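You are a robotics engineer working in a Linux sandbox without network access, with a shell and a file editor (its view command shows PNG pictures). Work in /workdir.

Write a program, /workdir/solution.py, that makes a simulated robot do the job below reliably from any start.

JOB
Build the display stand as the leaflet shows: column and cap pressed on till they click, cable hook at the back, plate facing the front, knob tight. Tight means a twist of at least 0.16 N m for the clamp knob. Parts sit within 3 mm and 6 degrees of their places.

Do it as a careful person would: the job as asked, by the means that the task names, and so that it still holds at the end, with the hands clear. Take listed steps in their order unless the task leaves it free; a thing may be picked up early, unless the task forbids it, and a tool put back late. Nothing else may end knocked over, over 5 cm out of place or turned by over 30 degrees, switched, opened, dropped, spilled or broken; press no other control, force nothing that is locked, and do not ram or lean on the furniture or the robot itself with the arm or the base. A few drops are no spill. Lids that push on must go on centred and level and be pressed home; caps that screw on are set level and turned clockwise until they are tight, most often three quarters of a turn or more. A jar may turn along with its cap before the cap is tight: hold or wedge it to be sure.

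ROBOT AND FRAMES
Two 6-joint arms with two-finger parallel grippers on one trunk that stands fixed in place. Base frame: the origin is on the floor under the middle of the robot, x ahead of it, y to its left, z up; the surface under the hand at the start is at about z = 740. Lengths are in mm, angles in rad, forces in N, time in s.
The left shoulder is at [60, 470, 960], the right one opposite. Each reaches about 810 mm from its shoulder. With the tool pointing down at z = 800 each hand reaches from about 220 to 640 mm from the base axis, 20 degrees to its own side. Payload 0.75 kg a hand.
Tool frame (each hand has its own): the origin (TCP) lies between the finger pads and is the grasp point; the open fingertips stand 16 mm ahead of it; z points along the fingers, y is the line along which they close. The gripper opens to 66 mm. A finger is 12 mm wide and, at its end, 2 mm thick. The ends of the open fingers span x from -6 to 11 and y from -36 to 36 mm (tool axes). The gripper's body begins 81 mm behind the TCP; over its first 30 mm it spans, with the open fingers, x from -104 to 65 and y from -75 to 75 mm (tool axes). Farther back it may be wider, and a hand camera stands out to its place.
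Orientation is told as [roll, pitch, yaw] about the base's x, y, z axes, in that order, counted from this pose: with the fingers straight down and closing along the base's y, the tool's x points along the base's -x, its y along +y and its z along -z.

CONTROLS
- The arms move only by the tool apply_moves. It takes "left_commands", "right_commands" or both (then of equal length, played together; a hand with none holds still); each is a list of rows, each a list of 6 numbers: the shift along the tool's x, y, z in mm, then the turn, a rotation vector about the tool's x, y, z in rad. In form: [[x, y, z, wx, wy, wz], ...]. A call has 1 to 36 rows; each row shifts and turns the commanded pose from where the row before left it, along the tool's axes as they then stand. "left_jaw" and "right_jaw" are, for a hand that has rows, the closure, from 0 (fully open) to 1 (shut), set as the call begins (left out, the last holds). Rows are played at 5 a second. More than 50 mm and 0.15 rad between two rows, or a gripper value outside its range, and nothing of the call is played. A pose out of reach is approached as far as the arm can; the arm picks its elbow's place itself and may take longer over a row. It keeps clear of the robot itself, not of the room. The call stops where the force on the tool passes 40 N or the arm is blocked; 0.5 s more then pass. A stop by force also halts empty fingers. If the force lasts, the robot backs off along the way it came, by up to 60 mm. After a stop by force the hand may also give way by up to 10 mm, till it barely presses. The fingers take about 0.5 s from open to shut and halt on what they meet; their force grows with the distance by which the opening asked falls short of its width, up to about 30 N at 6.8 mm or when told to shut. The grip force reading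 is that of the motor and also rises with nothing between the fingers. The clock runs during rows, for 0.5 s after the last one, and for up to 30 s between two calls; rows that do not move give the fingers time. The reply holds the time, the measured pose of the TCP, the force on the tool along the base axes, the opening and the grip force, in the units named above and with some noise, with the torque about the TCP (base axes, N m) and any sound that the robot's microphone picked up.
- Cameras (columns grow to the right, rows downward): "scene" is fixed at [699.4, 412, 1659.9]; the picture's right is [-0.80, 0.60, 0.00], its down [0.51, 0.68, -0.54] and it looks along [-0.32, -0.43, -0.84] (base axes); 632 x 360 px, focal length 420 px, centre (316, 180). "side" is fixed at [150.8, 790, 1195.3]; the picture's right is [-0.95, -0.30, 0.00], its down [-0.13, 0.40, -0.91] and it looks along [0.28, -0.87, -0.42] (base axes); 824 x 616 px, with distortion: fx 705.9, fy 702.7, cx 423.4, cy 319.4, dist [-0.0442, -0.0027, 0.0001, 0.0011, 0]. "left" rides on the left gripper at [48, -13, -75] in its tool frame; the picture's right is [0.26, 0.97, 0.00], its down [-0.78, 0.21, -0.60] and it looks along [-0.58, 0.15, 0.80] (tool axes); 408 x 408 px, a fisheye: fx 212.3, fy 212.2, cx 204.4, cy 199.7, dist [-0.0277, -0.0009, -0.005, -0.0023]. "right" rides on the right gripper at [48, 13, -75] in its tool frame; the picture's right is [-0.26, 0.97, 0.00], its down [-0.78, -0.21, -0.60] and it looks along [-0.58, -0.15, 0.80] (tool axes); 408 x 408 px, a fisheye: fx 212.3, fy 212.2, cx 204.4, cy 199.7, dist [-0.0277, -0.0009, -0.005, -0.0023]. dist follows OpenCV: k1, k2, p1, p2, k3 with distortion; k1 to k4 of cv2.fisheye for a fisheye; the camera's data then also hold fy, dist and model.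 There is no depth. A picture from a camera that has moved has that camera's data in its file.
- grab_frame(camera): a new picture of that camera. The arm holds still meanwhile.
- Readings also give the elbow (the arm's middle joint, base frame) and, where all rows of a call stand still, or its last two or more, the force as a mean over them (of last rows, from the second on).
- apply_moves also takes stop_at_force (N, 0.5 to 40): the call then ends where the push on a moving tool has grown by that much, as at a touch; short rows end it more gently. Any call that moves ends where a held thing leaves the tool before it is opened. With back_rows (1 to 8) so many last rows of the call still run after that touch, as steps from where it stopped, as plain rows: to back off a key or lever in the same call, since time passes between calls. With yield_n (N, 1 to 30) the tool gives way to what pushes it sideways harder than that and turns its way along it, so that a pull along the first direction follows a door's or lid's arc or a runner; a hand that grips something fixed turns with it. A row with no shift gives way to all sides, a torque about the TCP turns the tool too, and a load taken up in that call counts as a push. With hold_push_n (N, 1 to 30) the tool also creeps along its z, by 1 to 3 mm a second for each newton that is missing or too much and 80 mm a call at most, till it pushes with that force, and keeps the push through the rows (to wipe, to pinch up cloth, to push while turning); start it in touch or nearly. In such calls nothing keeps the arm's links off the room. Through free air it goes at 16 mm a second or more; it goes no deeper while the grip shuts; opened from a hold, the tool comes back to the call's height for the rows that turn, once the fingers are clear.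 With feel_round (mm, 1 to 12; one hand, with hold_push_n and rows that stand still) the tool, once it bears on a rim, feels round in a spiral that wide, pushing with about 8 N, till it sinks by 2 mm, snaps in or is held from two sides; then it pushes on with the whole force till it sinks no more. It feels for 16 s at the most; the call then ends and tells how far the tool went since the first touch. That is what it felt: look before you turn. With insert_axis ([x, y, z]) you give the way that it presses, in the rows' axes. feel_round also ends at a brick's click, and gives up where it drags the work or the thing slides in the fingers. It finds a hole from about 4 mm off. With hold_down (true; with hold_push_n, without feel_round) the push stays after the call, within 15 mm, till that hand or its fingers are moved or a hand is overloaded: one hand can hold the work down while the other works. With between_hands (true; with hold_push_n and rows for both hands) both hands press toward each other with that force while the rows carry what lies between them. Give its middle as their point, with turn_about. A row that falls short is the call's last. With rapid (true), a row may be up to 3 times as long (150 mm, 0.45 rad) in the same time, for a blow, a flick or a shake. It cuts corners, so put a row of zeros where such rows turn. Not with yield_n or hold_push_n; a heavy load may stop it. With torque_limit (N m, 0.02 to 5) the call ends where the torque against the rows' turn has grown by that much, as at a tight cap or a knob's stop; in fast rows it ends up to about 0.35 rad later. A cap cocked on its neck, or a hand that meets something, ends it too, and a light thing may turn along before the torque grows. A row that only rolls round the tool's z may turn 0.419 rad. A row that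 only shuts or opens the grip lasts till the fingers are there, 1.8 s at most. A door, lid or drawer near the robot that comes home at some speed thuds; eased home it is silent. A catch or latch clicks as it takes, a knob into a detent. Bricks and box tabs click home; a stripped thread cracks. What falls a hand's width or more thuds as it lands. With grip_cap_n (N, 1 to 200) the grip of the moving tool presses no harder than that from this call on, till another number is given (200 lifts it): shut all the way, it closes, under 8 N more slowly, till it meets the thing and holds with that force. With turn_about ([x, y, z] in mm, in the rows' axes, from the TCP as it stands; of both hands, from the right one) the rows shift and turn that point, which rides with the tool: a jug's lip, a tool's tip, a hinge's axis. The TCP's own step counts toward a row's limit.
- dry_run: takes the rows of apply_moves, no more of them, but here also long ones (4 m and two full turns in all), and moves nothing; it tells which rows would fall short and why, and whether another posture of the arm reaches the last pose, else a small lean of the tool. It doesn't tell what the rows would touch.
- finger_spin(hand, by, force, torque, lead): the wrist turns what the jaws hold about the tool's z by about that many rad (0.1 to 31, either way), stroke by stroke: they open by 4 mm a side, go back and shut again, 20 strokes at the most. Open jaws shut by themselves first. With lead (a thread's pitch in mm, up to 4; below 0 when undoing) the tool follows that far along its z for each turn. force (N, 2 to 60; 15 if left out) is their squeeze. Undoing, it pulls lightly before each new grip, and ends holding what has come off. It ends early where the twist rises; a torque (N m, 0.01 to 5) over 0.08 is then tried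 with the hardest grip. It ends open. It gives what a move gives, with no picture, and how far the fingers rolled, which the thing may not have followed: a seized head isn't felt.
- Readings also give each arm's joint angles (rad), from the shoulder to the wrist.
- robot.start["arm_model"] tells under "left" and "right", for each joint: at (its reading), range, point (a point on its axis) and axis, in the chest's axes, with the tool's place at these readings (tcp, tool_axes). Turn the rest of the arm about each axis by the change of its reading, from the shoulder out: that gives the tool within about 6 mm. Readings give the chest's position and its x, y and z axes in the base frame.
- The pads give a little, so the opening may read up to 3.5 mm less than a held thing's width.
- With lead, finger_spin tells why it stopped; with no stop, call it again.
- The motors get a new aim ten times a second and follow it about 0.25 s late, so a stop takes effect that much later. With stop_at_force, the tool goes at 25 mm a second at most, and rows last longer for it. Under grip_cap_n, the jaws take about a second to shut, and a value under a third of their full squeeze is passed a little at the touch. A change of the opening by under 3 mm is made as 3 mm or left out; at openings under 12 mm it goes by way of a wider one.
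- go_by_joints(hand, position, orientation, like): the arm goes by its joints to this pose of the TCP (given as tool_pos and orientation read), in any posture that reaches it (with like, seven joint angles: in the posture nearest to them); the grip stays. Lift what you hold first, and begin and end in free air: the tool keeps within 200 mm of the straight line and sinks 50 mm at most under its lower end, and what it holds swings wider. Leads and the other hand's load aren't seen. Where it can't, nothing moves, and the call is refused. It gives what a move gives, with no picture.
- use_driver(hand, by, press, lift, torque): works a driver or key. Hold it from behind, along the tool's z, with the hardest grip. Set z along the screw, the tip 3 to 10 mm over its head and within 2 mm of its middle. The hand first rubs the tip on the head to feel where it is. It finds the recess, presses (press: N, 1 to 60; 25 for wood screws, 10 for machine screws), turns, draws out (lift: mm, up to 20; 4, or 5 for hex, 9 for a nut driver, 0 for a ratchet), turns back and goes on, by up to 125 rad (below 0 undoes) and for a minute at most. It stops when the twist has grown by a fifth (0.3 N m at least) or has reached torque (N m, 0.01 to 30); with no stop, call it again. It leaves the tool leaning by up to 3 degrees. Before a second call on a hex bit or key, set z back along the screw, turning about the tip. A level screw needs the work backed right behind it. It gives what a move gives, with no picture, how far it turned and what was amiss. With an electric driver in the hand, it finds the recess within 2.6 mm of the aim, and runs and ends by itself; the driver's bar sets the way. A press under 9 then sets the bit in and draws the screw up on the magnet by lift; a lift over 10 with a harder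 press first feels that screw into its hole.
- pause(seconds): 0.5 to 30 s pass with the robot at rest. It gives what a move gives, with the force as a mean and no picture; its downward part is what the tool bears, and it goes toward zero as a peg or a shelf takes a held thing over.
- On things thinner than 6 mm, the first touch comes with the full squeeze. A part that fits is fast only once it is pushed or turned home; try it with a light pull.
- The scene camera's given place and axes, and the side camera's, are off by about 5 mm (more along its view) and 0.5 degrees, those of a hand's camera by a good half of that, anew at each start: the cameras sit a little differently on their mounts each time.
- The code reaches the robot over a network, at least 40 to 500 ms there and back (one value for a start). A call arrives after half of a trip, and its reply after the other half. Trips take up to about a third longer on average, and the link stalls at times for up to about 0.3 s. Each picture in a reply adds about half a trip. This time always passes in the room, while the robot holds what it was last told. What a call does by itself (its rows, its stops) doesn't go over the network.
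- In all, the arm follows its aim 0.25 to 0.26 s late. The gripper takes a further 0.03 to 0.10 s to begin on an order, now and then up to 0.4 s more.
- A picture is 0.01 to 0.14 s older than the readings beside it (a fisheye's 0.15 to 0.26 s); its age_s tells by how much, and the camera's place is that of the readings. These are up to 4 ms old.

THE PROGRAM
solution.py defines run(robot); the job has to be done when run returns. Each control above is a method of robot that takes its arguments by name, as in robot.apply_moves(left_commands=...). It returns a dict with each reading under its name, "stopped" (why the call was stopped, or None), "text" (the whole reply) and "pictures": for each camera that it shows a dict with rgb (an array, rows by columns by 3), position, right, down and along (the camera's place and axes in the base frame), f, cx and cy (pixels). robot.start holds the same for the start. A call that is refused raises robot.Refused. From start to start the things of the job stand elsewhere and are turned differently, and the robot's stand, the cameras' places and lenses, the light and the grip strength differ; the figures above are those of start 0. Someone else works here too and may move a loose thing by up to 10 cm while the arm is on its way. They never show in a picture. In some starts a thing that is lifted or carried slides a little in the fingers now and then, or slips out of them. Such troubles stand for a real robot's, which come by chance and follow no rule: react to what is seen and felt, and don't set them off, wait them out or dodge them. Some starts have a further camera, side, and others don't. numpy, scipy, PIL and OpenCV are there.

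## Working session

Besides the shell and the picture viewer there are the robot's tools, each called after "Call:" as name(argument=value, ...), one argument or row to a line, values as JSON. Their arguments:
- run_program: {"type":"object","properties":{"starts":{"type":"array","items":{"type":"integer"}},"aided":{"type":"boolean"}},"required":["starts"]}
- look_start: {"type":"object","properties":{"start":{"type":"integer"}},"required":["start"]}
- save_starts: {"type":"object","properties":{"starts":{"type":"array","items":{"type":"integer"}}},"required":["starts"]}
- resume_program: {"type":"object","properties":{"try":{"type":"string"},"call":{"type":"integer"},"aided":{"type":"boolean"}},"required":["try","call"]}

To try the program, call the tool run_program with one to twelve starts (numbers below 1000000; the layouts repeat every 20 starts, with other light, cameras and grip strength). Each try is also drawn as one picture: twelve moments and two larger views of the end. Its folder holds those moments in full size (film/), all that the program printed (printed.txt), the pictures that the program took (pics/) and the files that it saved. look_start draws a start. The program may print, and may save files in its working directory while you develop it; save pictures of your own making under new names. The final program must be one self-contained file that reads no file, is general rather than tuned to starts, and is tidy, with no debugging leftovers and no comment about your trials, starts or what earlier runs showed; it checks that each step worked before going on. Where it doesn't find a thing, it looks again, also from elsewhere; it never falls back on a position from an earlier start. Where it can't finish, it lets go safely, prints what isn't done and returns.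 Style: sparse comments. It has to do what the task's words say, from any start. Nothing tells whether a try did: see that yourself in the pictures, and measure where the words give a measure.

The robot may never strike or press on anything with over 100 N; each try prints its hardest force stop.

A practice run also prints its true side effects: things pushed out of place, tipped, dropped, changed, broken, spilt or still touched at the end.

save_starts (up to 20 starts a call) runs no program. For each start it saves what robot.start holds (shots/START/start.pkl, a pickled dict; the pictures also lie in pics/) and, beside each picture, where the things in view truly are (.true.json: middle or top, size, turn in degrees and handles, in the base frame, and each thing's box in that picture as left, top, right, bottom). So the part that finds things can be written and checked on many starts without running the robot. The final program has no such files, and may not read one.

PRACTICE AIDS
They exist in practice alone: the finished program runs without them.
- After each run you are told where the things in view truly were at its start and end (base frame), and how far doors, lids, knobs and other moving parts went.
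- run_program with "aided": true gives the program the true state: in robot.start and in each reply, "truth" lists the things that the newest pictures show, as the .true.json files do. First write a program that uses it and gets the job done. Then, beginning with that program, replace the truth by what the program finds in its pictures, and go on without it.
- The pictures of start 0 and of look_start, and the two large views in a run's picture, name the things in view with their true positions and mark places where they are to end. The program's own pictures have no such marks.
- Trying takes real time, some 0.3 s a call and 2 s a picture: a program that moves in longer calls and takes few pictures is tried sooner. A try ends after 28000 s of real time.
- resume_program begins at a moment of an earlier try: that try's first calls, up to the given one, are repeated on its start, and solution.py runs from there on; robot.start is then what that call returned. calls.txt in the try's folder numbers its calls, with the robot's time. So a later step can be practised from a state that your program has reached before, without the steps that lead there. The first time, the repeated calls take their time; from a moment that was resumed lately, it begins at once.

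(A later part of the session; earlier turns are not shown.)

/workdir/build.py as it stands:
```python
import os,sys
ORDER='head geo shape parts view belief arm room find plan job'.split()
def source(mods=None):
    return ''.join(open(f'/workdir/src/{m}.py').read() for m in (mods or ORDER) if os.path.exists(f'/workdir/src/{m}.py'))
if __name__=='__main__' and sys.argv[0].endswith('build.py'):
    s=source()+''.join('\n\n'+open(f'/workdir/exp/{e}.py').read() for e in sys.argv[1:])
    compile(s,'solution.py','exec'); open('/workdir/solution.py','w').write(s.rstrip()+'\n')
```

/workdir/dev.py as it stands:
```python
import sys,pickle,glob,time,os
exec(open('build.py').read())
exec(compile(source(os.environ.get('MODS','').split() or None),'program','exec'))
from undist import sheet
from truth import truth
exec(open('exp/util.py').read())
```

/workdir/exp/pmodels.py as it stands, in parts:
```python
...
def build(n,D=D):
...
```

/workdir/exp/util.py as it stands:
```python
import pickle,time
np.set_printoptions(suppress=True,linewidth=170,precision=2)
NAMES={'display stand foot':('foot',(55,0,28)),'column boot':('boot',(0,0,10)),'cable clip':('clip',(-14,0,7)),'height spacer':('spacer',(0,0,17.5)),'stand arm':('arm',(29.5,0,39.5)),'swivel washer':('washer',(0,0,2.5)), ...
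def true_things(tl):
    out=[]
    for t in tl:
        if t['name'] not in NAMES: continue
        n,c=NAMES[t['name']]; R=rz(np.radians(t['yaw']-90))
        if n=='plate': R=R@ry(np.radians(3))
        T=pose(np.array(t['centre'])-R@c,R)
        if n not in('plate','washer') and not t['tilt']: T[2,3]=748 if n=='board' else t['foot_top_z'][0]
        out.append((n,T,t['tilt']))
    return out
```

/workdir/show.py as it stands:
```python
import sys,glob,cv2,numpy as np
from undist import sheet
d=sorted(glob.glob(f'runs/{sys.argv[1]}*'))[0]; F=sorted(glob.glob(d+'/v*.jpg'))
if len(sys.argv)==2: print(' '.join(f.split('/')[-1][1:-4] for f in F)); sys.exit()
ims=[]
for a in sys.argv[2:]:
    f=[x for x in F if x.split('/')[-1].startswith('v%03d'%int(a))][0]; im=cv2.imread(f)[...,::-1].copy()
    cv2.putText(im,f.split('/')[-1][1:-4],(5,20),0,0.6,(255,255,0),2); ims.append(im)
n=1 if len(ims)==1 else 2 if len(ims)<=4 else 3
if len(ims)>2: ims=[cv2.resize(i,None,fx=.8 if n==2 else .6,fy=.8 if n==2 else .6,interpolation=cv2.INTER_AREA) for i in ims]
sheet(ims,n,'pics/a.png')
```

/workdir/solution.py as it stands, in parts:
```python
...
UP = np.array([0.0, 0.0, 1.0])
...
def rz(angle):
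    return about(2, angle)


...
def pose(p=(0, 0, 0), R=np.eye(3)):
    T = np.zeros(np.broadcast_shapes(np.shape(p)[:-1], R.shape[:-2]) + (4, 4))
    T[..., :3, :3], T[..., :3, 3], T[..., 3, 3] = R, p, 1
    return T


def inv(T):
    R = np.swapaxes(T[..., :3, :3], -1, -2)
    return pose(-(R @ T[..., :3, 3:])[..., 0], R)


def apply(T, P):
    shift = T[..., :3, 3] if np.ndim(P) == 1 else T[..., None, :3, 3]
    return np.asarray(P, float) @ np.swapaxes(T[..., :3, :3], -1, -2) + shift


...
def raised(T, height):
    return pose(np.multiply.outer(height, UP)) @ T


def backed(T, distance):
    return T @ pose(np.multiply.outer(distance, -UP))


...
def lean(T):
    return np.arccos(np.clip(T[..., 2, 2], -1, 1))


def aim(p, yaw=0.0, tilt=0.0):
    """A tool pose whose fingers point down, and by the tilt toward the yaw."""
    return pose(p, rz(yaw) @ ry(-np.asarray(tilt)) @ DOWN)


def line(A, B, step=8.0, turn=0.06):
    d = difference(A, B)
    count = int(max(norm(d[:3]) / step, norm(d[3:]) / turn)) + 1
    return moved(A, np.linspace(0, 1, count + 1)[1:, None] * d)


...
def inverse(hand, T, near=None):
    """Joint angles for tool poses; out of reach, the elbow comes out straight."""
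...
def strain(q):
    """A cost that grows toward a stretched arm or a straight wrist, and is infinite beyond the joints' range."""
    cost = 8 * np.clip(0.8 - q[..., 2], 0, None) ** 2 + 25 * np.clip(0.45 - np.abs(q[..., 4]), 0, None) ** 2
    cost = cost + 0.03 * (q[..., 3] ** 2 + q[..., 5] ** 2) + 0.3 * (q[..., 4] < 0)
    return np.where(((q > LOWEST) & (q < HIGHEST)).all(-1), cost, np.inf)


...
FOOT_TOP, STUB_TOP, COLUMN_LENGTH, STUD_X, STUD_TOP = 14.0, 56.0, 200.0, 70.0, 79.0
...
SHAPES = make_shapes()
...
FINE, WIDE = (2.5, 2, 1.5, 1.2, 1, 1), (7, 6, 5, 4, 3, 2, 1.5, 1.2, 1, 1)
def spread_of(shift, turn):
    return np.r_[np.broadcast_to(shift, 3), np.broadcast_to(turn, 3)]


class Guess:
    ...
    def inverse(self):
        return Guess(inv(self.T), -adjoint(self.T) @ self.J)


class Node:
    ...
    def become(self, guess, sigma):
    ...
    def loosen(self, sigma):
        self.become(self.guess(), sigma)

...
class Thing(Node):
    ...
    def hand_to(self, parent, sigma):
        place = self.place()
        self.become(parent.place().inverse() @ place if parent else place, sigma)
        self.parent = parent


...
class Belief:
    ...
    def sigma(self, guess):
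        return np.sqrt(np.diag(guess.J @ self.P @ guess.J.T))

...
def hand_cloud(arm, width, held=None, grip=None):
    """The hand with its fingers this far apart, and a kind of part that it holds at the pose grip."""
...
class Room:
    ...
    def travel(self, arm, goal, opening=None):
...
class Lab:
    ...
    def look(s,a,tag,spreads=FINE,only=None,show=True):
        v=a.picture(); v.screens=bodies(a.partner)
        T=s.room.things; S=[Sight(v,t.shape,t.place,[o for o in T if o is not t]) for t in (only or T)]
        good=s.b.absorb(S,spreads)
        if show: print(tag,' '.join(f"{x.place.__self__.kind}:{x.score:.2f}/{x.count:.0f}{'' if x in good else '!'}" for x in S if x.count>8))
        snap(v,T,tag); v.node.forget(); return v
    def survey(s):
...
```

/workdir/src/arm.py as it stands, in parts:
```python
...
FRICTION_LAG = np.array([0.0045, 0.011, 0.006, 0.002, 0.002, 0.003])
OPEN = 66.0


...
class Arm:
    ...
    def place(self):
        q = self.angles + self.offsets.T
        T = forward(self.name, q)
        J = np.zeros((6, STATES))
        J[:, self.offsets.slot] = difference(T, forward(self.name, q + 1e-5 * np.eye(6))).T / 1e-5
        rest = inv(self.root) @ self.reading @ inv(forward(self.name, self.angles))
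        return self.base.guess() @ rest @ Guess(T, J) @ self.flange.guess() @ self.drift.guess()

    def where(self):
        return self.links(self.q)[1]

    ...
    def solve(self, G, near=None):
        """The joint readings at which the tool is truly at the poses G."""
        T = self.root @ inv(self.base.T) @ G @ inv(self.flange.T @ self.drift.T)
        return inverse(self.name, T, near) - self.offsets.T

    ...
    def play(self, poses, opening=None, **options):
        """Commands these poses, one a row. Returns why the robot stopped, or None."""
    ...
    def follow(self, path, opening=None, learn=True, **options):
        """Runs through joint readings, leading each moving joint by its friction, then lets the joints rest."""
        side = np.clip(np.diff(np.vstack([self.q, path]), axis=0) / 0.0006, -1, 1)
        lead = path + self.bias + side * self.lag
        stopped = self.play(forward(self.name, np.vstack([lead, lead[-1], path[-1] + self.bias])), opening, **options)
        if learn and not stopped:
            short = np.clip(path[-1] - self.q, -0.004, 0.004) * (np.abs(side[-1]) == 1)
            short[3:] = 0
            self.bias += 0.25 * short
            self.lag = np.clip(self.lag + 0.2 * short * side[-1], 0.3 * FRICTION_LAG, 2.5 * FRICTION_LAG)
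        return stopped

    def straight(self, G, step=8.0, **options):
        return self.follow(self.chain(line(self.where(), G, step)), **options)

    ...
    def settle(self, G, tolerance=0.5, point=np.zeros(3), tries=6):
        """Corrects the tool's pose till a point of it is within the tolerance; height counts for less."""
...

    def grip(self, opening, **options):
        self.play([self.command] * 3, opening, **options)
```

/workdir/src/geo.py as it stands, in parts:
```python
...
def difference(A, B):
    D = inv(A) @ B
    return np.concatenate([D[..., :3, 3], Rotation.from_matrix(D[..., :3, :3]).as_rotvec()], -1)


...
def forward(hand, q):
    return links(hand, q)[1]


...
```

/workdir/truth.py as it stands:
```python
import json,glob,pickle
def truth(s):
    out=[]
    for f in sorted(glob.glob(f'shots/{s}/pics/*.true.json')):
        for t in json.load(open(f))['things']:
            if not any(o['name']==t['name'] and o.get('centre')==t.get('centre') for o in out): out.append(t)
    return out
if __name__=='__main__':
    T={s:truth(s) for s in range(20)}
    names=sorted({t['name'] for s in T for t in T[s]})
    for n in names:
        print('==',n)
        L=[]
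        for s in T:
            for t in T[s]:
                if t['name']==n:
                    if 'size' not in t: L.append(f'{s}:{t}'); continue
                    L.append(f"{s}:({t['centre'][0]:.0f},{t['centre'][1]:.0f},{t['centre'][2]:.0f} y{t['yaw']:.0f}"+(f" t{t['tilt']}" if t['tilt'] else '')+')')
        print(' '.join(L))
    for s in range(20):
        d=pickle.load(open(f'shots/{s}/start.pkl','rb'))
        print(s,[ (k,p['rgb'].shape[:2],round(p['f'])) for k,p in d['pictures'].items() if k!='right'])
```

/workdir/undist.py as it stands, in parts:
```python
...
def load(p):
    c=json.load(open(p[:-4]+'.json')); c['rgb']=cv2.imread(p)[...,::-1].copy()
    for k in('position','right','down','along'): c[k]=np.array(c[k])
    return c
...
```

```bash
cd /workdir && cat > t1.py <<'E'
exec(open('dev.py').read())
o=pickle.load(open('runs/010_start15/log.pkl','rb'))
E=[];TA=[]
for tag,qc,q,F,M,w,W in o:
    T=forward('right',q); J=difference(T,forward('right',q+1e-5*np.eye(6))).T/1e-5
    J=np.r_[T[:3,:3]@J[:3]/1000,T[:3,:3]@J[3:]]
    tau=-np.r_[F,M]@J; E.append(qc-q); TA.append(tau)
    if tag=='k': print((qc-q)*1e3,tau,F,M)
E=np.array(E);TA=np.array(TA)
for j in range(6): print(j,np.polyfit(E[:,j],TA[:,j],1),np.corrcoef(E[:,j],TA[:,j])[0,1])
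E
python3 t1.py
```

```text
[30.39  2.69 -3.99  0.54  1.1  -0.8 ] [ 2.62 -1.02 -1.7   0.26 -1.    0.05] [-1.2  -7.64 -0.33] [0.45, -0.01, 0.25]
[-28.46   0.59   0.73  -5.54  -1.5    3.73] [-1.61  1.59  0.66 -0.01 -0.12  0.08] [-2.44  1.45  3.1 ] [-0.34, -0.08, -0.06]
[ 1.65  1.09  0.07 -5.52 -1.31  3.78] [-0.04  1.23  0.19 -0.13 -0.21  0.04] [-1.73 -1.93  2.59] [0.27, 0.15, 0.16]
[ 1.35 28.83  4.57 -4.85 -5.22  3.86] [ 0.2   5.56  0.85  0.21 -1.53  0.04] [-7.47 -7.88 12.22] [0.19, 0.15, 0.12]
[  1.63 -31.73   6.56  -7.99  -8.65   4.6 ] [ 0.27 -3.24 -1.54 -0.03  0.14  0.11] [ 0.81 -0.24 -5.89] [0.12, -0.29, 0.18]
[ 1.77 -2.02  7.13 -8.09 -8.86  4.87] [ 0.45 -0.27 -0.76 -0.15 -0.25  0.06] [-2.11 -3.74  0.01] [0.56, -0.07, 0.31]
[ 0.96  1.23 29.18 -1.72 -1.97 -0.21] [-0.2   4.72  4.17  0.54  1.58 -0.16] [5.74 6.5  5.53] [-0.17, 0.07, -0.25]
[  0.97  -8.56  -9.05 -11.12 -22.04   6.5 ] [ 0.85 -3.37 -4.51 -0.41 -2.39  0.15] [ -9.26 -11.58  -1.93] [0.42, -0.17, 0.35]
[  1.    -6.77  16.8   -8.86 -18.13   6.28] [-0.38  3.71  1.84  0.07 -0.08 -0.18] [-0.93  0.55  6.53] [-0.13, 0.2, -0.26]
[  4.34  -4.84  15.09   9.24 -15.16  12.47] [ 0.42  3.52  1.69  0.78 -0.17  0.18] [ 0.31 -0.69  6.32] [-0.41, -0.07, 0.02]
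[ -1.19  -7.46  16.62 -31.07 -18.15   4.12] [-0.42 -0.64 -1.53 -1.01 -0.83 -0.45] [-6.05 -4.45  0.23] [0.75, 0.09, -0.17]
[ -1.43  -6.61  14.34   1.4  -15.92   1.99] [-0.34  2.45  0.91  0.31 -0.24  0.19] [-1.48 -0.94  4.74] [-0.17, 0.01, 0.13]
[-1.22 -6.51 15.37 -0.4  11.25  3.64] [-0.07  0.81  1.46  0.25  1.14  0.03] [ 3.38  3.1  -0.47] [0.2, -0.21, 0.13]
[  0.29  -4.81  10.74  -3.71 -40.17   4.01] [-0.2   3.35  0.01  0.22 -1.65 -0.03] [-6.5  -5.29  8.44] [-0.4, 0.03, -0.21]
[ 0.4  -4.3  10.07 -3.69 -9.98  4.05] [-0.6   3.46  1.17 -0.1  -0.25  0.09] [-3.04 -2.03  6.64] [0.27, 0.26, 0.21]
[-0.06 -3.6   8.54 -1.52 -8.72 24.76] [-0.27  1.1   0.01  0.33 -0.41  0.64] [-1.1  -1.77  2.99] [-0.23, 0.28, 0.59]
[  1.05  -4.34  11.08  -6.52 -10.9  -21.57] [ 0.53  2.1   0.46 -0.15 -0.57 -0.61] [-2.9  -2.72  4.18] [0.22, -0.13, -0.56]
[  1.05  -4.34  11.08  -6.52 -10.9    8.43] [ 0.14  1.44  0.33 -0.07 -0.14  0.  ] [-1.67 -2.28  2.79] [0.37, 0.06, 0.16]
0 [70.19 -0.05] 0.9942357379338818
1 [80.51  2.49] 0.37298099508527777
2 [232.98  -1.01] 0.7565393060223783
3 [57.53  0.4 ] 0.9774918767775395
4 [93.58  0.99] 0.818418095569161
5 [28.73 -0.14] 0.8905514186261224
```

```bash
cd /workdir
python3 - <<'E'
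s=open('/workdir/src/arm.py').read()
s=s.replace("OPEN = 66.0\n","STIFFNESS = np.array([70.0, 160.0, 200.0, 55.0, 75.0, 28.0])\nOPEN = 66.0\n")
s=s.replace("""            short = np.clip(path[-1] - self.q, -0.004, 0.004) * (np.abs(side[-1]) == 1)
            short[3:] = 0
            self.bias += 0.25 * short
            self.lag = np.clip(self.lag + 0.2 * short * side[-1], 0.3 * FRICTION_LAG, 2.5 * FRICTION_LAG)
""","""            short = np.clip(path[-1] - self.q, -0.007, 0.007) * (np.abs(side[-1]) == 1) * [1, 1, 1, 0.3, 0.3, 0.3]
            self.bias = np.clip(self.bias + 0.4 * short, -0.015, 0.015)
            self.lag = np.clip(self.lag + 0.3 * short * side[-1], 0.5 * FRICTION_LAG, 2 * FRICTION_LAG)
""")
s=s.replace("""    def grip(self, opening""","""    def deflection(self, q, force, point=np.zeros(3)):
        \"\"\"How far the soft joints must be commanded past q for a point of the tool to exert a force.\"\"\"
        spots = apply(forward(self.name, q + 1e-5 * np.r_[np.zeros((1, 6)), np.eye(6)]), point)
        return (spots[1:] - spots[0]) @ force / 1e-5 / 1000 / STIFFNESS

    def exert(self, G, forces, point=np.zeros(3), **options):
        \"\"\"Aims at the pose G while pushing with each of the forces in turn, one a row.\"\"\"
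        q = self.solve(G, self.q)
        return self.play(forward(self.name, np.array([q + self.bias + self.deflection(q, f, point) for f in forces])),
                         **options)

    def relax(self):
        self.play(line(self.command, forward(self.name, self.q + self.bias), 10))

    def grip(self, opening""")
open('/workdir/src/arm.py','w').write(s)
E
cat > src/plan.py <<'E'
# Choosing grasps

PAD = np.array([3.0, 0.0, 10.0])
TURNS = {"foot": 1, "column": 4, "boot": 4, "clip": 1, "spacer": 4, "arm": 1, "washer": 24, "plate": 1, "cap": 4,
         "knob": 24}
TILTS = np.radians(np.arange(-30, 61, 7.5))
STEEP = np.radians(np.arange(-30, 121, 7.5))

# Where the pads go: point, width there, number of directions, tilts, extra cost
HOLDS = {
    "foot": [((0, 0, 32), 29, 4, TILTS, 0)],
    "column": [((0, 0, z), 36, 4, STEEP, cost) for z, cost in ((175, 0), (150, 0), (115, 0.1), (80, 0.4), (45, 0.8))],
    "boot": [((0, 0, 11), 51, 4, TILTS, 0)],
    "clip": [((0, 0, 9.5), 47, 2, TILTS, 0)],
    "spacer": [((0, 0, 21), 45, 4, STEEP, 0)],
    "arm": [((38, 0, 20), 26, 2, TILTS, 0), ((0, 0, 20), 49, 2, TILTS, 0.2)],
    "washer": [((0, 0, 3), 26, 24, TILTS, 0)],
    "plate": [((0, 0, 17), 26, 2, TILTS, 0)],
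    "cap": [((0, 0, 12), 37, 4, TILTS, 0)],
    "knob": [((0, 0, 12), 31.5, 24, [0.0], 0)],
}


class Grasps:
    """All ways to hold a kind of part. Those of one family differ only by a turn that leaves the part the same."""

    def __init__(self, kind, arm):
        rows = []
        for index, (point, width, count, tilts, cost) in enumerate(HOLDS[kind]):
            for tilt, k in itertools.product(tilts, range(count)):
                tool = aim(point, 2 * np.pi * k / count, tilt) @ pose(-PAD)
                rows.append((tool, width, cost + 0.5 * tilt ** 2 + 0.3 * (tilt < -0.01), (index, tilt, k * (TURNS[kind] == 1))))
        self.tool, self.width, self.cost = (np.array([row[i] for row in rows]) for i in range(3))
        self.family = np.unique([row[3] for row in rows], axis=0, return_inverse=True)[1].ravel()
        for width in np.unique(self.width):
            mine = np.flatnonzero(self.width == width)
            cramped = hand_cloud(arm, width + 8).gap(self.tool[mine], [(SHAPES[kind], pose())]) < 0.5
            self.cost[mine[cramped]] = np.inf

    def best_of_family(self, cost):
        best = np.full(self.family.max() + 1, np.inf)
        np.minimum.at(best, self.family, cost)
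        return best[self.family]


def opening_for(width):
    return min(width + 20, OPEN)


def pose_cost(room, arm, tools, width, obstacles, least=0.8):
    """For each row of tool poses, to be run through one after another: strain, and the risk of touching things."""
    q = arm.solve(tools[:, :1])
    q = arm.solve(tools, q)
    cost = strain(q).max(1) + 2 * (np.abs(np.diff(q, axis=1)).max((1, 2)) > 0.9)
    for opening in np.unique(width):
        k = np.flatnonzero(np.isfinite(cost) & (width == opening))
        if len(k):
            gap = room.gap(arm, q[k].reshape(-1, 6), hand_cloud(arm, opening), obstacles, 8).reshape(len(k), -1).min(1)
            cost[k] += np.where(gap < least, np.inf, 0.01 * (8 - gap) ** 2)
    return cost


def pick_cost(room, arm, grasps, part, T, lift=45.0):
    G = T @ grasps.tool
    tools = np.stack([backed(G, 50), backed(G, 25), G, raised(G, lift)], 1)
    obstacles = room.obstacles(arm, [part], partner=False)
    cost = pose_cost(room, arm, tools, np.array([opening_for(w) for w in grasps.width]), obstacles)
    return cost + grasps.cost


E
cat > exp/e8.py <<'E'
def pr(*a): print(*a)
class J(Lab):
    def choose(s,a,part,seat,entry,depth):
        g=Grasps(part.kind,a); pc=pick_cost(s.room,a,g,part,part.where())
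        G=seat@g.tool; tools=np.stack([raised(G,entry+15),raised(G,entry),raised(G,depth)],1)
        qc=pose_cost(s.room,a,tools,g.width+10,s.room.obstacles(a,[part],partner=False))
        tot=pc+g.best_of_family(qc); i=tot.argmin()
        pr('choose',part.kind,np.isfinite(pc).sum(),np.isfinite(qc).sum(),tot[i],'tilt',np.degrees(np.pi-lean(g.tool[i])),g.tool[i][:3,3])
        return g.tool[i],g.width[i]
    def pick(s,a,part,g,w,lift=45):
        s.room.travel(a,a.solve(backed(part.where()@g,50)),opening_for(w)); s.look(a,'pre',show=False)
        a.settle(backed(part.where()@g,30),1.2); s.look(a,'pre',show=False)
        G=part.where()@g; a.straight(backed(G,2)); pr('settle',a.settle(G,1),G[:3,3]-a.where()[:3,3])
        a.grip(0); pr('grip',a.width,a.squeeze,a.force)
        part.hand_to(a,spread_of(1.2,0.03)); a.held=part; s.look(a,'held',only=[part]); pr(' in hand',difference(inv(g),part.T)*spread_of(1,57.3))
        a.straight(raised(a.where(),lift)); part.loosen(spread_of(.5,0.02)); s.look(a,'lifted',only=[part]); pr(' in hand',difference(inv(g),part.T)*spread_of(1,57.3),a.width)
    def hover(s,a,part,base,seat,height):
        n=TURNS[part.kind]; S=seat@pose(R=rz(np.arange(n)*2*np.pi/n)); q=a.solve(raised(base.where()@S,height+15)@inv(part.T)); k=strain(q).argmin(); seat=S[k]
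        s.room.travel(a,q[k]); part.loosen(spread_of(.5,0.02))
        goal=lambda h: raised(base.where()@seat,h)@inv(part.T)
        for h in (height+10,height+4,height+3):
            s.look(a,'hover',only=[part,s.t['foot'],s.t['column'],s.t['board']] if part.kind!='column' else None)
            e=a.settle(goal(h),0.6,part.T[:3,3]); pr('  err',e,difference(base.where()@seat,part.where())*spread_of(1,57.3),s.b.sigma(base.place().inverse()@part.place())*spread_of(1,57.3))
        return seat,goal
    def report(s,a,part,base,seat,tag):
        pr(tag,difference(base.where()@seat,part.where())*spread_of(1,57.3),a.force,a.width,a.reply['stopped'],[l for l in a.reply['text'].split('\n') if 'sound' in l or 'click' in l or 'thud' in l])
    def release(s,a,part,w,parent,seat):
        a.relax(); a.grip(w+14); pr([l for l in a.reply['text'].split('\n') if 'sound' in l or 'click' in l or 'thud' in l]); a.held=None; part.parent=parent; part.become(seat,spread_of(.4,0.01))
def run(robot):
    s=J(robot); s.survey(); L,R,t=s.L,s.R,s.t
    foot,col=t['foot'],t['column']; a=L
    s.room.travel(R,R.solve(aim([330,-300,1050],0,0)))
    seat=pose([0,0,FOOT_TOP]); g,w=s.choose(a,col,foot.where()@seat,42,0); s.pick(a,col,g,w)
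    seat,goal=s.hover(a,col,foot,seat,42)
    for h in (36,28,15,5,0):
        a.straight(goal(h),learn=False); s.report(a,col,foot,seat,'down')
    for f in (5,10,15,20,25,30,35):
        G=a.where(); a.exert(G,[-UP*f]*3,col.T[:3,3]); s.report(a,col,foot,seat,f'press{f}')
        if 'click' in a.reply['text']: pr(a.reply['text']); break
    a.relax(); col.loosen(spread_of(2,0.02)); s.look(a,'pressed',WIDE); s.report(a,col,foot,seat,'seen')
    s.release(a,col,w,foot,seat); a.straight(backed(a.where(),60)); s.look(a,'done')
    h0=FOOT_TOP
    for n,hh in (('boot',19.8),('clip',14),('spacer',35),('spacer2',35)):
        p=t[n]; seat=pose([0,0,h0]); top=FOOT_TOP+200-h0; h0+=hh
        g,w=s.choose(a,p,foot.where()@seat,top,top-70); s.pick(a,p,g,w)
        seat,goal=s.hover(a,p,foot,seat,top)
        for k in range(4):
            a.straight(goal(top-7),3,learn=False); s.report(a,p,foot,seat,'peck')
            if (inv(foot.where()@seat)@p.where())[2,3]<top-3.5: break
            a.straight(goal(top+3),learn=False); p.loosen(spread_of(.3,0.01)); s.look(a,'again',only=[p,col]); a.settle(goal(top+3),0.5,p.T[:3,3]); s.report(a,p,foot,seat,'aimed')
        else:
            pr('failed'); return
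        for h in (20,45,70):
            a.straight(goal(top-h),learn=False); s.report(a,p,foot,seat,'down')
        s.release(a,p,w,foot,seat); a.straight(backed(a.where(),60)); s.look(a,'done')
E
python3 build.py util aid e8
```

```text
(no output)
```

Call:
run_program(
  starts=[0],
  aided=true,
)

```text
start 0: the program ran to its end; ended at 420 s after 281 calls; force stops 0; side effects: none; picture: runs/011_start0/film.png
truly, at the start (base frame, mm): display stand foot middle [402.0, -68.0, 776.0], turned -7.0 degrees; column boot middle [535.0, 130.0, 758.0], turned -90.0 degrees; cable clip middle [433.0, 117.0, 755.0], turned -69.0 degrees; height spacer middle [416.0, 352.0, 757.0], turned 164.0 degrees; height spacer middle [306.0, 333.0, 757.0], turned -41.0 degrees; stand arm middle [398.0, -435.0, 779.0], turned -146.0 degrees; swivel washer middle [535.0, -325.0, 758.0], turned -90.0 degrees; mounting plate middle [512.0, -230.0, 799.0], turned -90.0 degrees; stand column middle [540.0, 230.0, 848.0], turned -90.0 degrees; clamp knob middle [437.0, -308.0, 756.0], turned 61.0 degrees; column cap middle [356.0, 153.0, 757.0], turned 5.0 degrees; cream parts board middle [445.0, -40.0, 774.0], turned -90.0 degrees; display stand leaflet middle [715.0, -40.0, 873.0], turned -90.0 degrees
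truly, at the end (base frame, mm): display stand foot middle [402.0, -68.0, 776.0], turned -7.0 degrees; column boot middle [409.0, -13.0, 772.0], turned 173.0 degrees; cable clip middle [411.0, 1.0, 789.0], turned -7.0 degrees; height spacer middle [409.0, -13.0, 813.0], turned -6.0 degrees; height spacer middle [409.0, -13.0, 848.0], turned 174.0 degrees; stand arm middle [398.0, -435.0, 779.0], turned -146.0 degrees; swivel washer middle [535.0, -325.0, 758.0], turned -90.0 degrees; mounting plate middle [512.0, -230.0, 799.0], turned -90.0 degrees; stand column middle [409.0, -13.0, 862.0], turned 173.0 degrees; clamp knob middle [437.0, -308.0, 756.0], turned 61.0 degrees; column cap middle [356.0, 153.0, 757.0], turned 5.0 degrees; cream parts board middle [445.0, -40.0, 774.0], turned -90.0 degrees; display stand leaflet middle [715.0, -40.0, 873.0], turned -90.0 degrees
 [0.58 0.54 0.51 0.36 0.29 0.45]
hover spacer:0.46/267 foot:0.93/94 column:0.87/249 board:0.94/216
  err 0.24916495418138387 [ -0.12  -0.27 169.05  -0.1    0.42   0.01] [0.53 0.49 0.47 0.3  0.23 0.38]
peck [  0.72   1.52 163.66   0.59  -0.52   0.09] [ 1.3 -1.9  0.2] 43.9 None []
again spacer:0.47/267 column:0.86/249
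aimed [  1.3   -0.63 168.99   0.43  -0.07  -0.03] [ 1.6 -1.5 -1.1] 43.9 None []
peck [  1.57  -0.15 165.04   0.16  -0.69   0.06] [ 0.5 -1.1  3.4] 43.9 None []
again spacer:0.48/267 column:0.89/254
aimed [  0.26   0.2  170.18   0.16   0.12   0.3 ] [-1.4  1.5 -2.2] 43.9 None []
peck [  0.77   2.01 161.52   0.46  -0.46   0.21] [ 4.4 -6.1  1. ] 43.9 None []
down [  1.06   2.11 148.56   0.51  -0.68   0.29] [ 3.  -3.6 -1.3] 43.9 None []
down [  1.52   2.44 125.28   0.77  -0.95   0.38] [ 5.4 -5.9  1.8] 43.9 None []
down [ 1.38  2.49 99.62  0.61 -0.52  0.34] [ 4.  -4.5  2.1] 43.9 None []
['heard: thud']
done foot:0.92/103 boot:0.66/57 clip:0.74/97 spacer:0.68/99 arm:0.64/25 washer:0.49/11 plate:0.63/105 column:0.83/356 board:0.94/259
choose spacer 33 29 0.3832980986801233 tilt 29.999999999999993 [ 2.4  -0.   31.16]
settle 0.592215862683652 [ 0.5   0.32 -0.05]
grip 43.9 29.9 [ 0.63 -0.14 -0.4 ]
held spacer:0.55/271
 in hand [-1.41 -0.32 -0.34 -0.11  1.12  0.05]
lifted spacer:0.57/271
 in hand [-1.43 -0.34 -0.31 -0.15  1.23  0.08] 43.9
hover spacer:0.62/271 foot:0.93/92 column:0.80/243 board:0.94/219
  err 1.781726038052624 [ -1.51   0.49 142.43  -0.44  -0.16   0.24] [0.61 0.56 0.55 0.4  0.32 0.44]
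hover spacer:0.61/271 foot:0.93/90 column:0.82/247 board:0.93/222
  err 1.6132414421750132 [ -0.17  -0.32 132.1    0.19  -0.04  -0.  ] [0.56 0.53 0.5  0.31 0.25 0.34]
hover spacer:0.58/271 foot:0.93/91 column:0.81/180 board:0.94/219
  err 0.2056928638825956 [  0.23  -0.02 133.91   0.18  -0.18  -0.12] [0.5  0.47 0.45 0.26 0.21 0.28]
peck [ -0.32   0.06 127.81  -0.14   0.46   0.11] [-2.9  2.8 -3.1] 43.9 None []
again spacer:0.59/271 column:0.83/179
aimed [  1.12   0.69 132.58   0.06  -0.32  -0.07] [-2.5  3.  -2.8] 43.9 None []
peck [ -0.56   0.27 124.84  -0.28   0.1   -0.25] [-1.7  0.4 -2.6] 43.9 None []
down [ -0.67  -0.8  111.11  -0.28   0.08   0.19] [ 2.4 -2.3 -0.1] 43.9 None []
down [-0.65 -0.04 86.78 -0.25  0.17  0.05] [ 0.8 -1.6 -2.5] 43.9 None []
down [-0.38  0.02 63.37 -0.21  0.42  0.24] [-2.   1.7 -3.9] 43.9 None []
[]
done foot:0.93/103 boot:0.62/53 clip:0.75/85 spacer:0.61/59 spacer:0.60/96 washer:0.45/10 plate:0.62/105 column:0.81/308 board:0.94/265
```

```bash
cd /workdir && grep -v "^survey\|^hover\|^again\|^done" runs/011_start0/printed.txt | sed -n 8,110p | cut -c1-200; python3 show.py 011
```

```text
choose column 126 147 0.12165068583637442 tilt 22.5 [  1.06  -0.   160.39]
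settle 0.9483395082811827 [-0.16  0.82  0.88]
grip 35.5 29.7 [ 0.36  0.18 -0.2 ]
held column:0.57/493
 in hand [-0.23 -0.27  1.35 -0.15 -0.23 -0.56]
lifted column:0.58/493
 in hand [-0.63 -0.29  1.45 -0.16  0.03 -0.41] 35.5
  err 6.715959433070709 [ 6.21  0.88 47.19  0.42 -1.38 -0.23] [0.7  0.58 0.8  0.3  0.3  0.44]
  err 1.5368322273538941 [ 0.42 -1.41 45.17 -0.21 -0.07  0.28] [0.6  0.51 0.68 0.24 0.24 0.34]
  err 1.658567655542247 [ 0.96 -0.24 42.33  0.31 -0.62  0.04] [0.52 0.44 0.61 0.21 0.21 0.29]
down [ 1.93  0.18 32.53  0.21 -0.51  0.24] [-0.2  1.9 -3.5] 35.5 None []
down [ 1.26 -0.02 26.79  0.2  -0.16 -0.11] [ 2.5 -2.3 -1.6] 35.5 None []
down [ 1.53  0.16 16.09  0.08 -0.11 -0.15] [-4.1  4.1 -4.2] 35.5 None []
down [ 1.19 -0.04  1.85  0.08 -0.23 -0.07] [ 2.8 -3.4 -2.2] 35.5 None []
down [ 0.47 -0.46  1.28 -0.13  0.06 -0.08] [ 0.   2.  -0.3] 35.5 None []
press5 [ 0.87 -0.35  1.16 -0.13 -0.06 -0.08] [-1.19  1.78  2.85] 35.5 None []
press10 [ 0.77 -0.36  1.06 -0.13 -0.06 -0.08] [-2.02  3.02 11.16] 35.5 None []
press15 [-0.   -0.62  0.88 -0.12  0.06  0.03] [ 0.    1.09 18.46] 35.5 None []
press20 [ 0.91 -0.36  0.18  0.19 -0.07  0.07] [-3.39  5.07 23.74] 35.5 None []
press25 [0.6  0.53 0.03 0.52 0.04 0.05] [-4.25  5.19 28.7 ] 35.5 None []
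press30 [  4.95   2.75 -14.22   1.34  -0.96  -0.14] [-0.74  1.61 28.7 ] 35.8 None []
press35 [ 11.05   5.25 -32.28   2.32  -2.07  -0.42] [ 2.75 -2.33 31.64] 35.8 None []
pressed foot:0.94/189 column:0.30/387! board:0.94/132
seen [ 11.27   5.63 -32.66   2.2   -2.09  -0.18] [-2.3  2.2 -5.4] 35.8 None []
[]
choose boot 25 16 0.43291964153649504 tilt 22.5 [ 1.06 -0.   21.39]
settle 0.41913312395472835 [ 0.29 -0.3   0.03]
grip 53.0 29.8 [ 1.07 -1.12 -0.1 ]
held boot:0.62/333
 in hand [-0.45 -0.14  0.16 -0.28  0.68 -0.07]
lifted boot:0.65/348
 in hand [-0.4  -0.13  0.22 -0.1   0.67 -0.13] 53.0
  err 1.4764136330194673 [  0.14  -0.88 207.69  -0.16  -0.28   0.17] [0.66 0.65 0.57 0.36 0.32 0.34]
  err 0.909205832963137 [  0.95  -0.16 204.35  -0.37  -0.79   0.07] [0.59 0.61 0.49 0.28 0.25 0.26]
  err 0.5115392247969001 [ -0.35   0.28 203.21  -0.18  -0.2    0.1 ] [0.53 0.57 0.44 0.24 0.21 0.22]
peck [  0.83  -0.68 192.24  -0.08  -0.14   0.15] [ 4.  -3.4  0.1] 52.8 None []
down [  0.52  -0.18 179.45  -0.09  -0.08   0.03] [ 1.  -1.3 -0.6] 52.8 None []
down [  0.19  -0.14 155.85  -0.1   -0.03  -0.02] [ 0.7 -1.9  0. ] 52.8 None []
down [  0.4    0.04 131.03   0.09  -0.05   0.11] [-0.2  0.3 -1.3] 52.8 None []
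['heard: thud']
choose clip 21 8 0.6929681698805228 tilt 22.5 [-1.06  0.   19.89]
settle 0.6800225888806046 [ 0.14 -0.54  0.78]
grip 45.8 30.3 [0.24 0.02 0.17]
held clip:0.57/307
 in hand [ 0.48  0.15  0.72 -0.8  -0.21 -0.49]
lifted clip:0.60/367
 in hand [ 0.41  0.13  0.96 -0.6  -0.46 -0.33] 45.8
  err 0.5258830643184028 [ -0.4    0.31 189.7   -0.02   0.13   0.03] [0.59 0.56 0.54 0.39 0.32 0.31]
  err 0.5438992632380636 [ -0.05   0.26 185.12   0.13  -0.06  -0.01] [0.53 0.53 0.48 0.3  0.24 0.24]
  err 0.6744585314864349 [  0.1   -0.34 182.06   0.4    0.34  -0.1 ] [0.51 0.51 0.45 0.26 0.21 0.21]
peck [  0.99  -0.47 179.4    0.32  -0.46  -0.11] [-0.1  0.   2.6] 45.8 None []
aimed [ -0.76  -0.99 180.5    0.02   0.57   0.21] [ 0.6  0.3 -0.1] 45.8 None []
peck [  0.38   0.68 177.2    0.38  -0.19   0.25] [-0.5 -0.2  0.6] 45.8 None []
aimed [ -0.28   1.23 183.47   0.12   0.1    0.18] [ 3.9 -4.3  1. ] 45.8 None []
peck [ -0.06   0.41 174.81   0.22  -0.19   0.21] [ 2.9 -4.5  1.3] 45.8 None []
down [ -0.61  -0.2  158.43  -0.14  -0.13   0.  ] [-0.5  0.1 -1.6] 45.8 None []
down [  0.18   0.26 133.52  -0.28  -0.05   0.1 ] [ 2.2 -2.9 -1. ] 45.8 None []
down [ -0.9   -0.33 109.97   0.11  -0.04   0.19] [-0.5  0.4  0.5] 45.8 None []
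['heard: thud']
choose spacer 34 29 0.34985244795493553 tilt 29.999999999999993 [-2.4   0.   31.16]
settle 3.2090386137718516 [-1.88  2.3  -2.42]
grip 43.9 30.1 [0.28 0.44 0.27]
held spacer:0.32/267!
 in hand [ 2.18  2.54 -2.36  0.34 -0.72 -0.28]
lifted spacer:0.45/267
 in hand [ 4.13  2.63 -2.68  0.47 -2.08 -0.22] 43.9
  err 1.0570880018311428 [  0.32  -1.   176.2    0.27   0.38  -0.04] [0.68 0.61 0.6  0.5  0.54 0.63]
  err 1.5781037651395886 [ -1.4   -0.37 168.53   0.05   0.53   0.21] [0.58 0.54 0.51 0.36 0.29 0.45]
  err 0.24916495418138387 [ -0.12  -0.27 169.05  -0.1    0.42   0.01] [0.53 0.49 0.47 0.3  0.23 0.38]
peck [  0.72   1.52 163.66   0.59  -0.52   0.09] [ 1.3 -1.9  0.2] 43.9 None []
aimed [  1.3   -0.63 168.99   0.43  -0.07  -0.03] [ 1.6 -1.5 -1.1] 43.9 None []
peck [  1.57  -0.15 165.04   0.16  -0.69   0.06] [ 0.5 -1.1  3.4] 43.9 None []
aimed [  0.26   0.2  170.18   0.16   0.12   0.3 ] [-1.4  1.5 -2.2] 43.9 None []
peck [  0.77   2.01 161.52   0.46  -0.46   0.21] [ 4.4 -6.1  1. ] 43.9 None []
down [  1.06   2.11 148.56   0.51  -0.68   0.29] [ 3.  -3.6 -1.3] 43.9 None []
down [  1.52   2.44 125.28   0.77  -0.95   0.38] [ 5.4 -5.9  1.8] 43.9 None []
down [ 1.38  2.49 99.62  0.61 -0.52  0.34] [ 4.  -4.5  2.1] 43.9 None []
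['heard: thud']
choose spacer 33 29 0.3832980986801233 tilt 29.999999999999993 [ 2.4  -0.   31.16]
settle 0.592215862683652 [ 0.5   0.32 -0.05]
grip 43.9 29.9 [ 0.63 -0.14 -0.4 ]
held spacer:0.55/271
 in hand [-1.41 -0.32 -0.34 -0.11  1.12  0.05]
lifted spacer:0.57/271
 in hand [-1.43 -0.34 -0.31 -0.15  1.23  0.08] 43.9
  err 1.781726038052624 [ -1.51   0.49 142.43  -0.44  -0.16   0.24] [0.61 0.56 0.55 0.4  0.32 0.44]
  err 1.6132414421750132 [ -0.17  -0.32 132.1    0.19  -0.04  -0.  ] [0.56 0.53 0.5  0.31 0.25 0.34]
  err 0.2056928638825956 [  0.23  -0.02 133.91   0.18  -0.18  -0.12] [0.5  0.47 0.45 0.26 0.21 0.28]
peck [ -0.32   0.06 127.81  -0.14   0.46   0.11] [-2.9  2.8 -3.1] 43.9 None []
aimed [  1.12   0.69 132.58   0.06  -0.32  -0.07] [-2.5  3.  -2.8] 43.9 None []
peck [ -0.56   0.27 124.84  -0.28   0.1   -0.25] [-1.7  0.4 -2.6] 43.9 None []
down [ -0.67  -0.8  111.11  -0.28   0.08   0.19] [ 2.4 -2.3 -0.1] 43.9 None []
down [-0.65 -0.04 86.78 -0.25  0.17  0.05] [ 0.8 -1.6 -2.5] 43.9 None []
down [-0.38  0.02 63.37 -0.21  0.42  0.24] [-2.   1.7 -3.9] 43.9 None []
[]
001_survey 002_survey 003_survey 004_survey 005_survey 006_survey 007_survey 008_survey 009_survey 010_survey 011_pre 012_pre 013_held 014_lifted 015_hover 016_hover 017_hover 018_pressed 019_done 020_pre 021_pre 022_held 023_lifted 024_hover 025_hover 026_hover 027_done 028_pre 029_pre 030_held 031_lifted 032_hover 033_hover 034_hover 035_again 036_again 037_done 038_pre 039_pre 040_held 041_lifted 042_hover 043_hover 044_hover 045_again 046_again 047_done 048_pre 049_pre 050_held 051_lifted 052_hover 053_hover 054_hover 055_again 056_done
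```

```bash
cd /workdir && ls runs/011_start0 | grep -v jpg; sed -n 48,70p runs/011_start0/calls.txt | cut -c1-250; grep -i "heard" -r runs/011_start0/*.txt | head; python3 show.py 011 17 19 26 44
```

```text
calls.txt
film
film.png
pics
printed.txt
solution.py
48 79.0 s apply_moves
49 80.3 s apply_moves
50 81.6 s apply_moves
51 82.9 s apply_moves
52 84.2 s apply_moves
53 84.3 s grab_frame
54 86.3 s apply_moves
55 87.6 s apply_moves
56 88.9 s apply_moves
57 90.2 s apply_moves
58 91.5 s apply_moves
59 92.8 s apply_moves
60 94.1 s apply_moves
61 95.4 s apply_moves
62 96.9 s apply_moves
63 98.3 s apply_moves
64 99.7 s apply_moves
65 100.9 s apply_moves
66 102.2 s apply_moves
67 103.5 s apply_moves
68 104.8 s apply_moves
69 106.1 s apply_moves
70 107.3 s apply_moves
runs/011_start0/printed.txt:['heard: thud']
runs/011_start0/printed.txt:['heard: thud']
runs/011_start0/printed.txt:['heard: thud']
```

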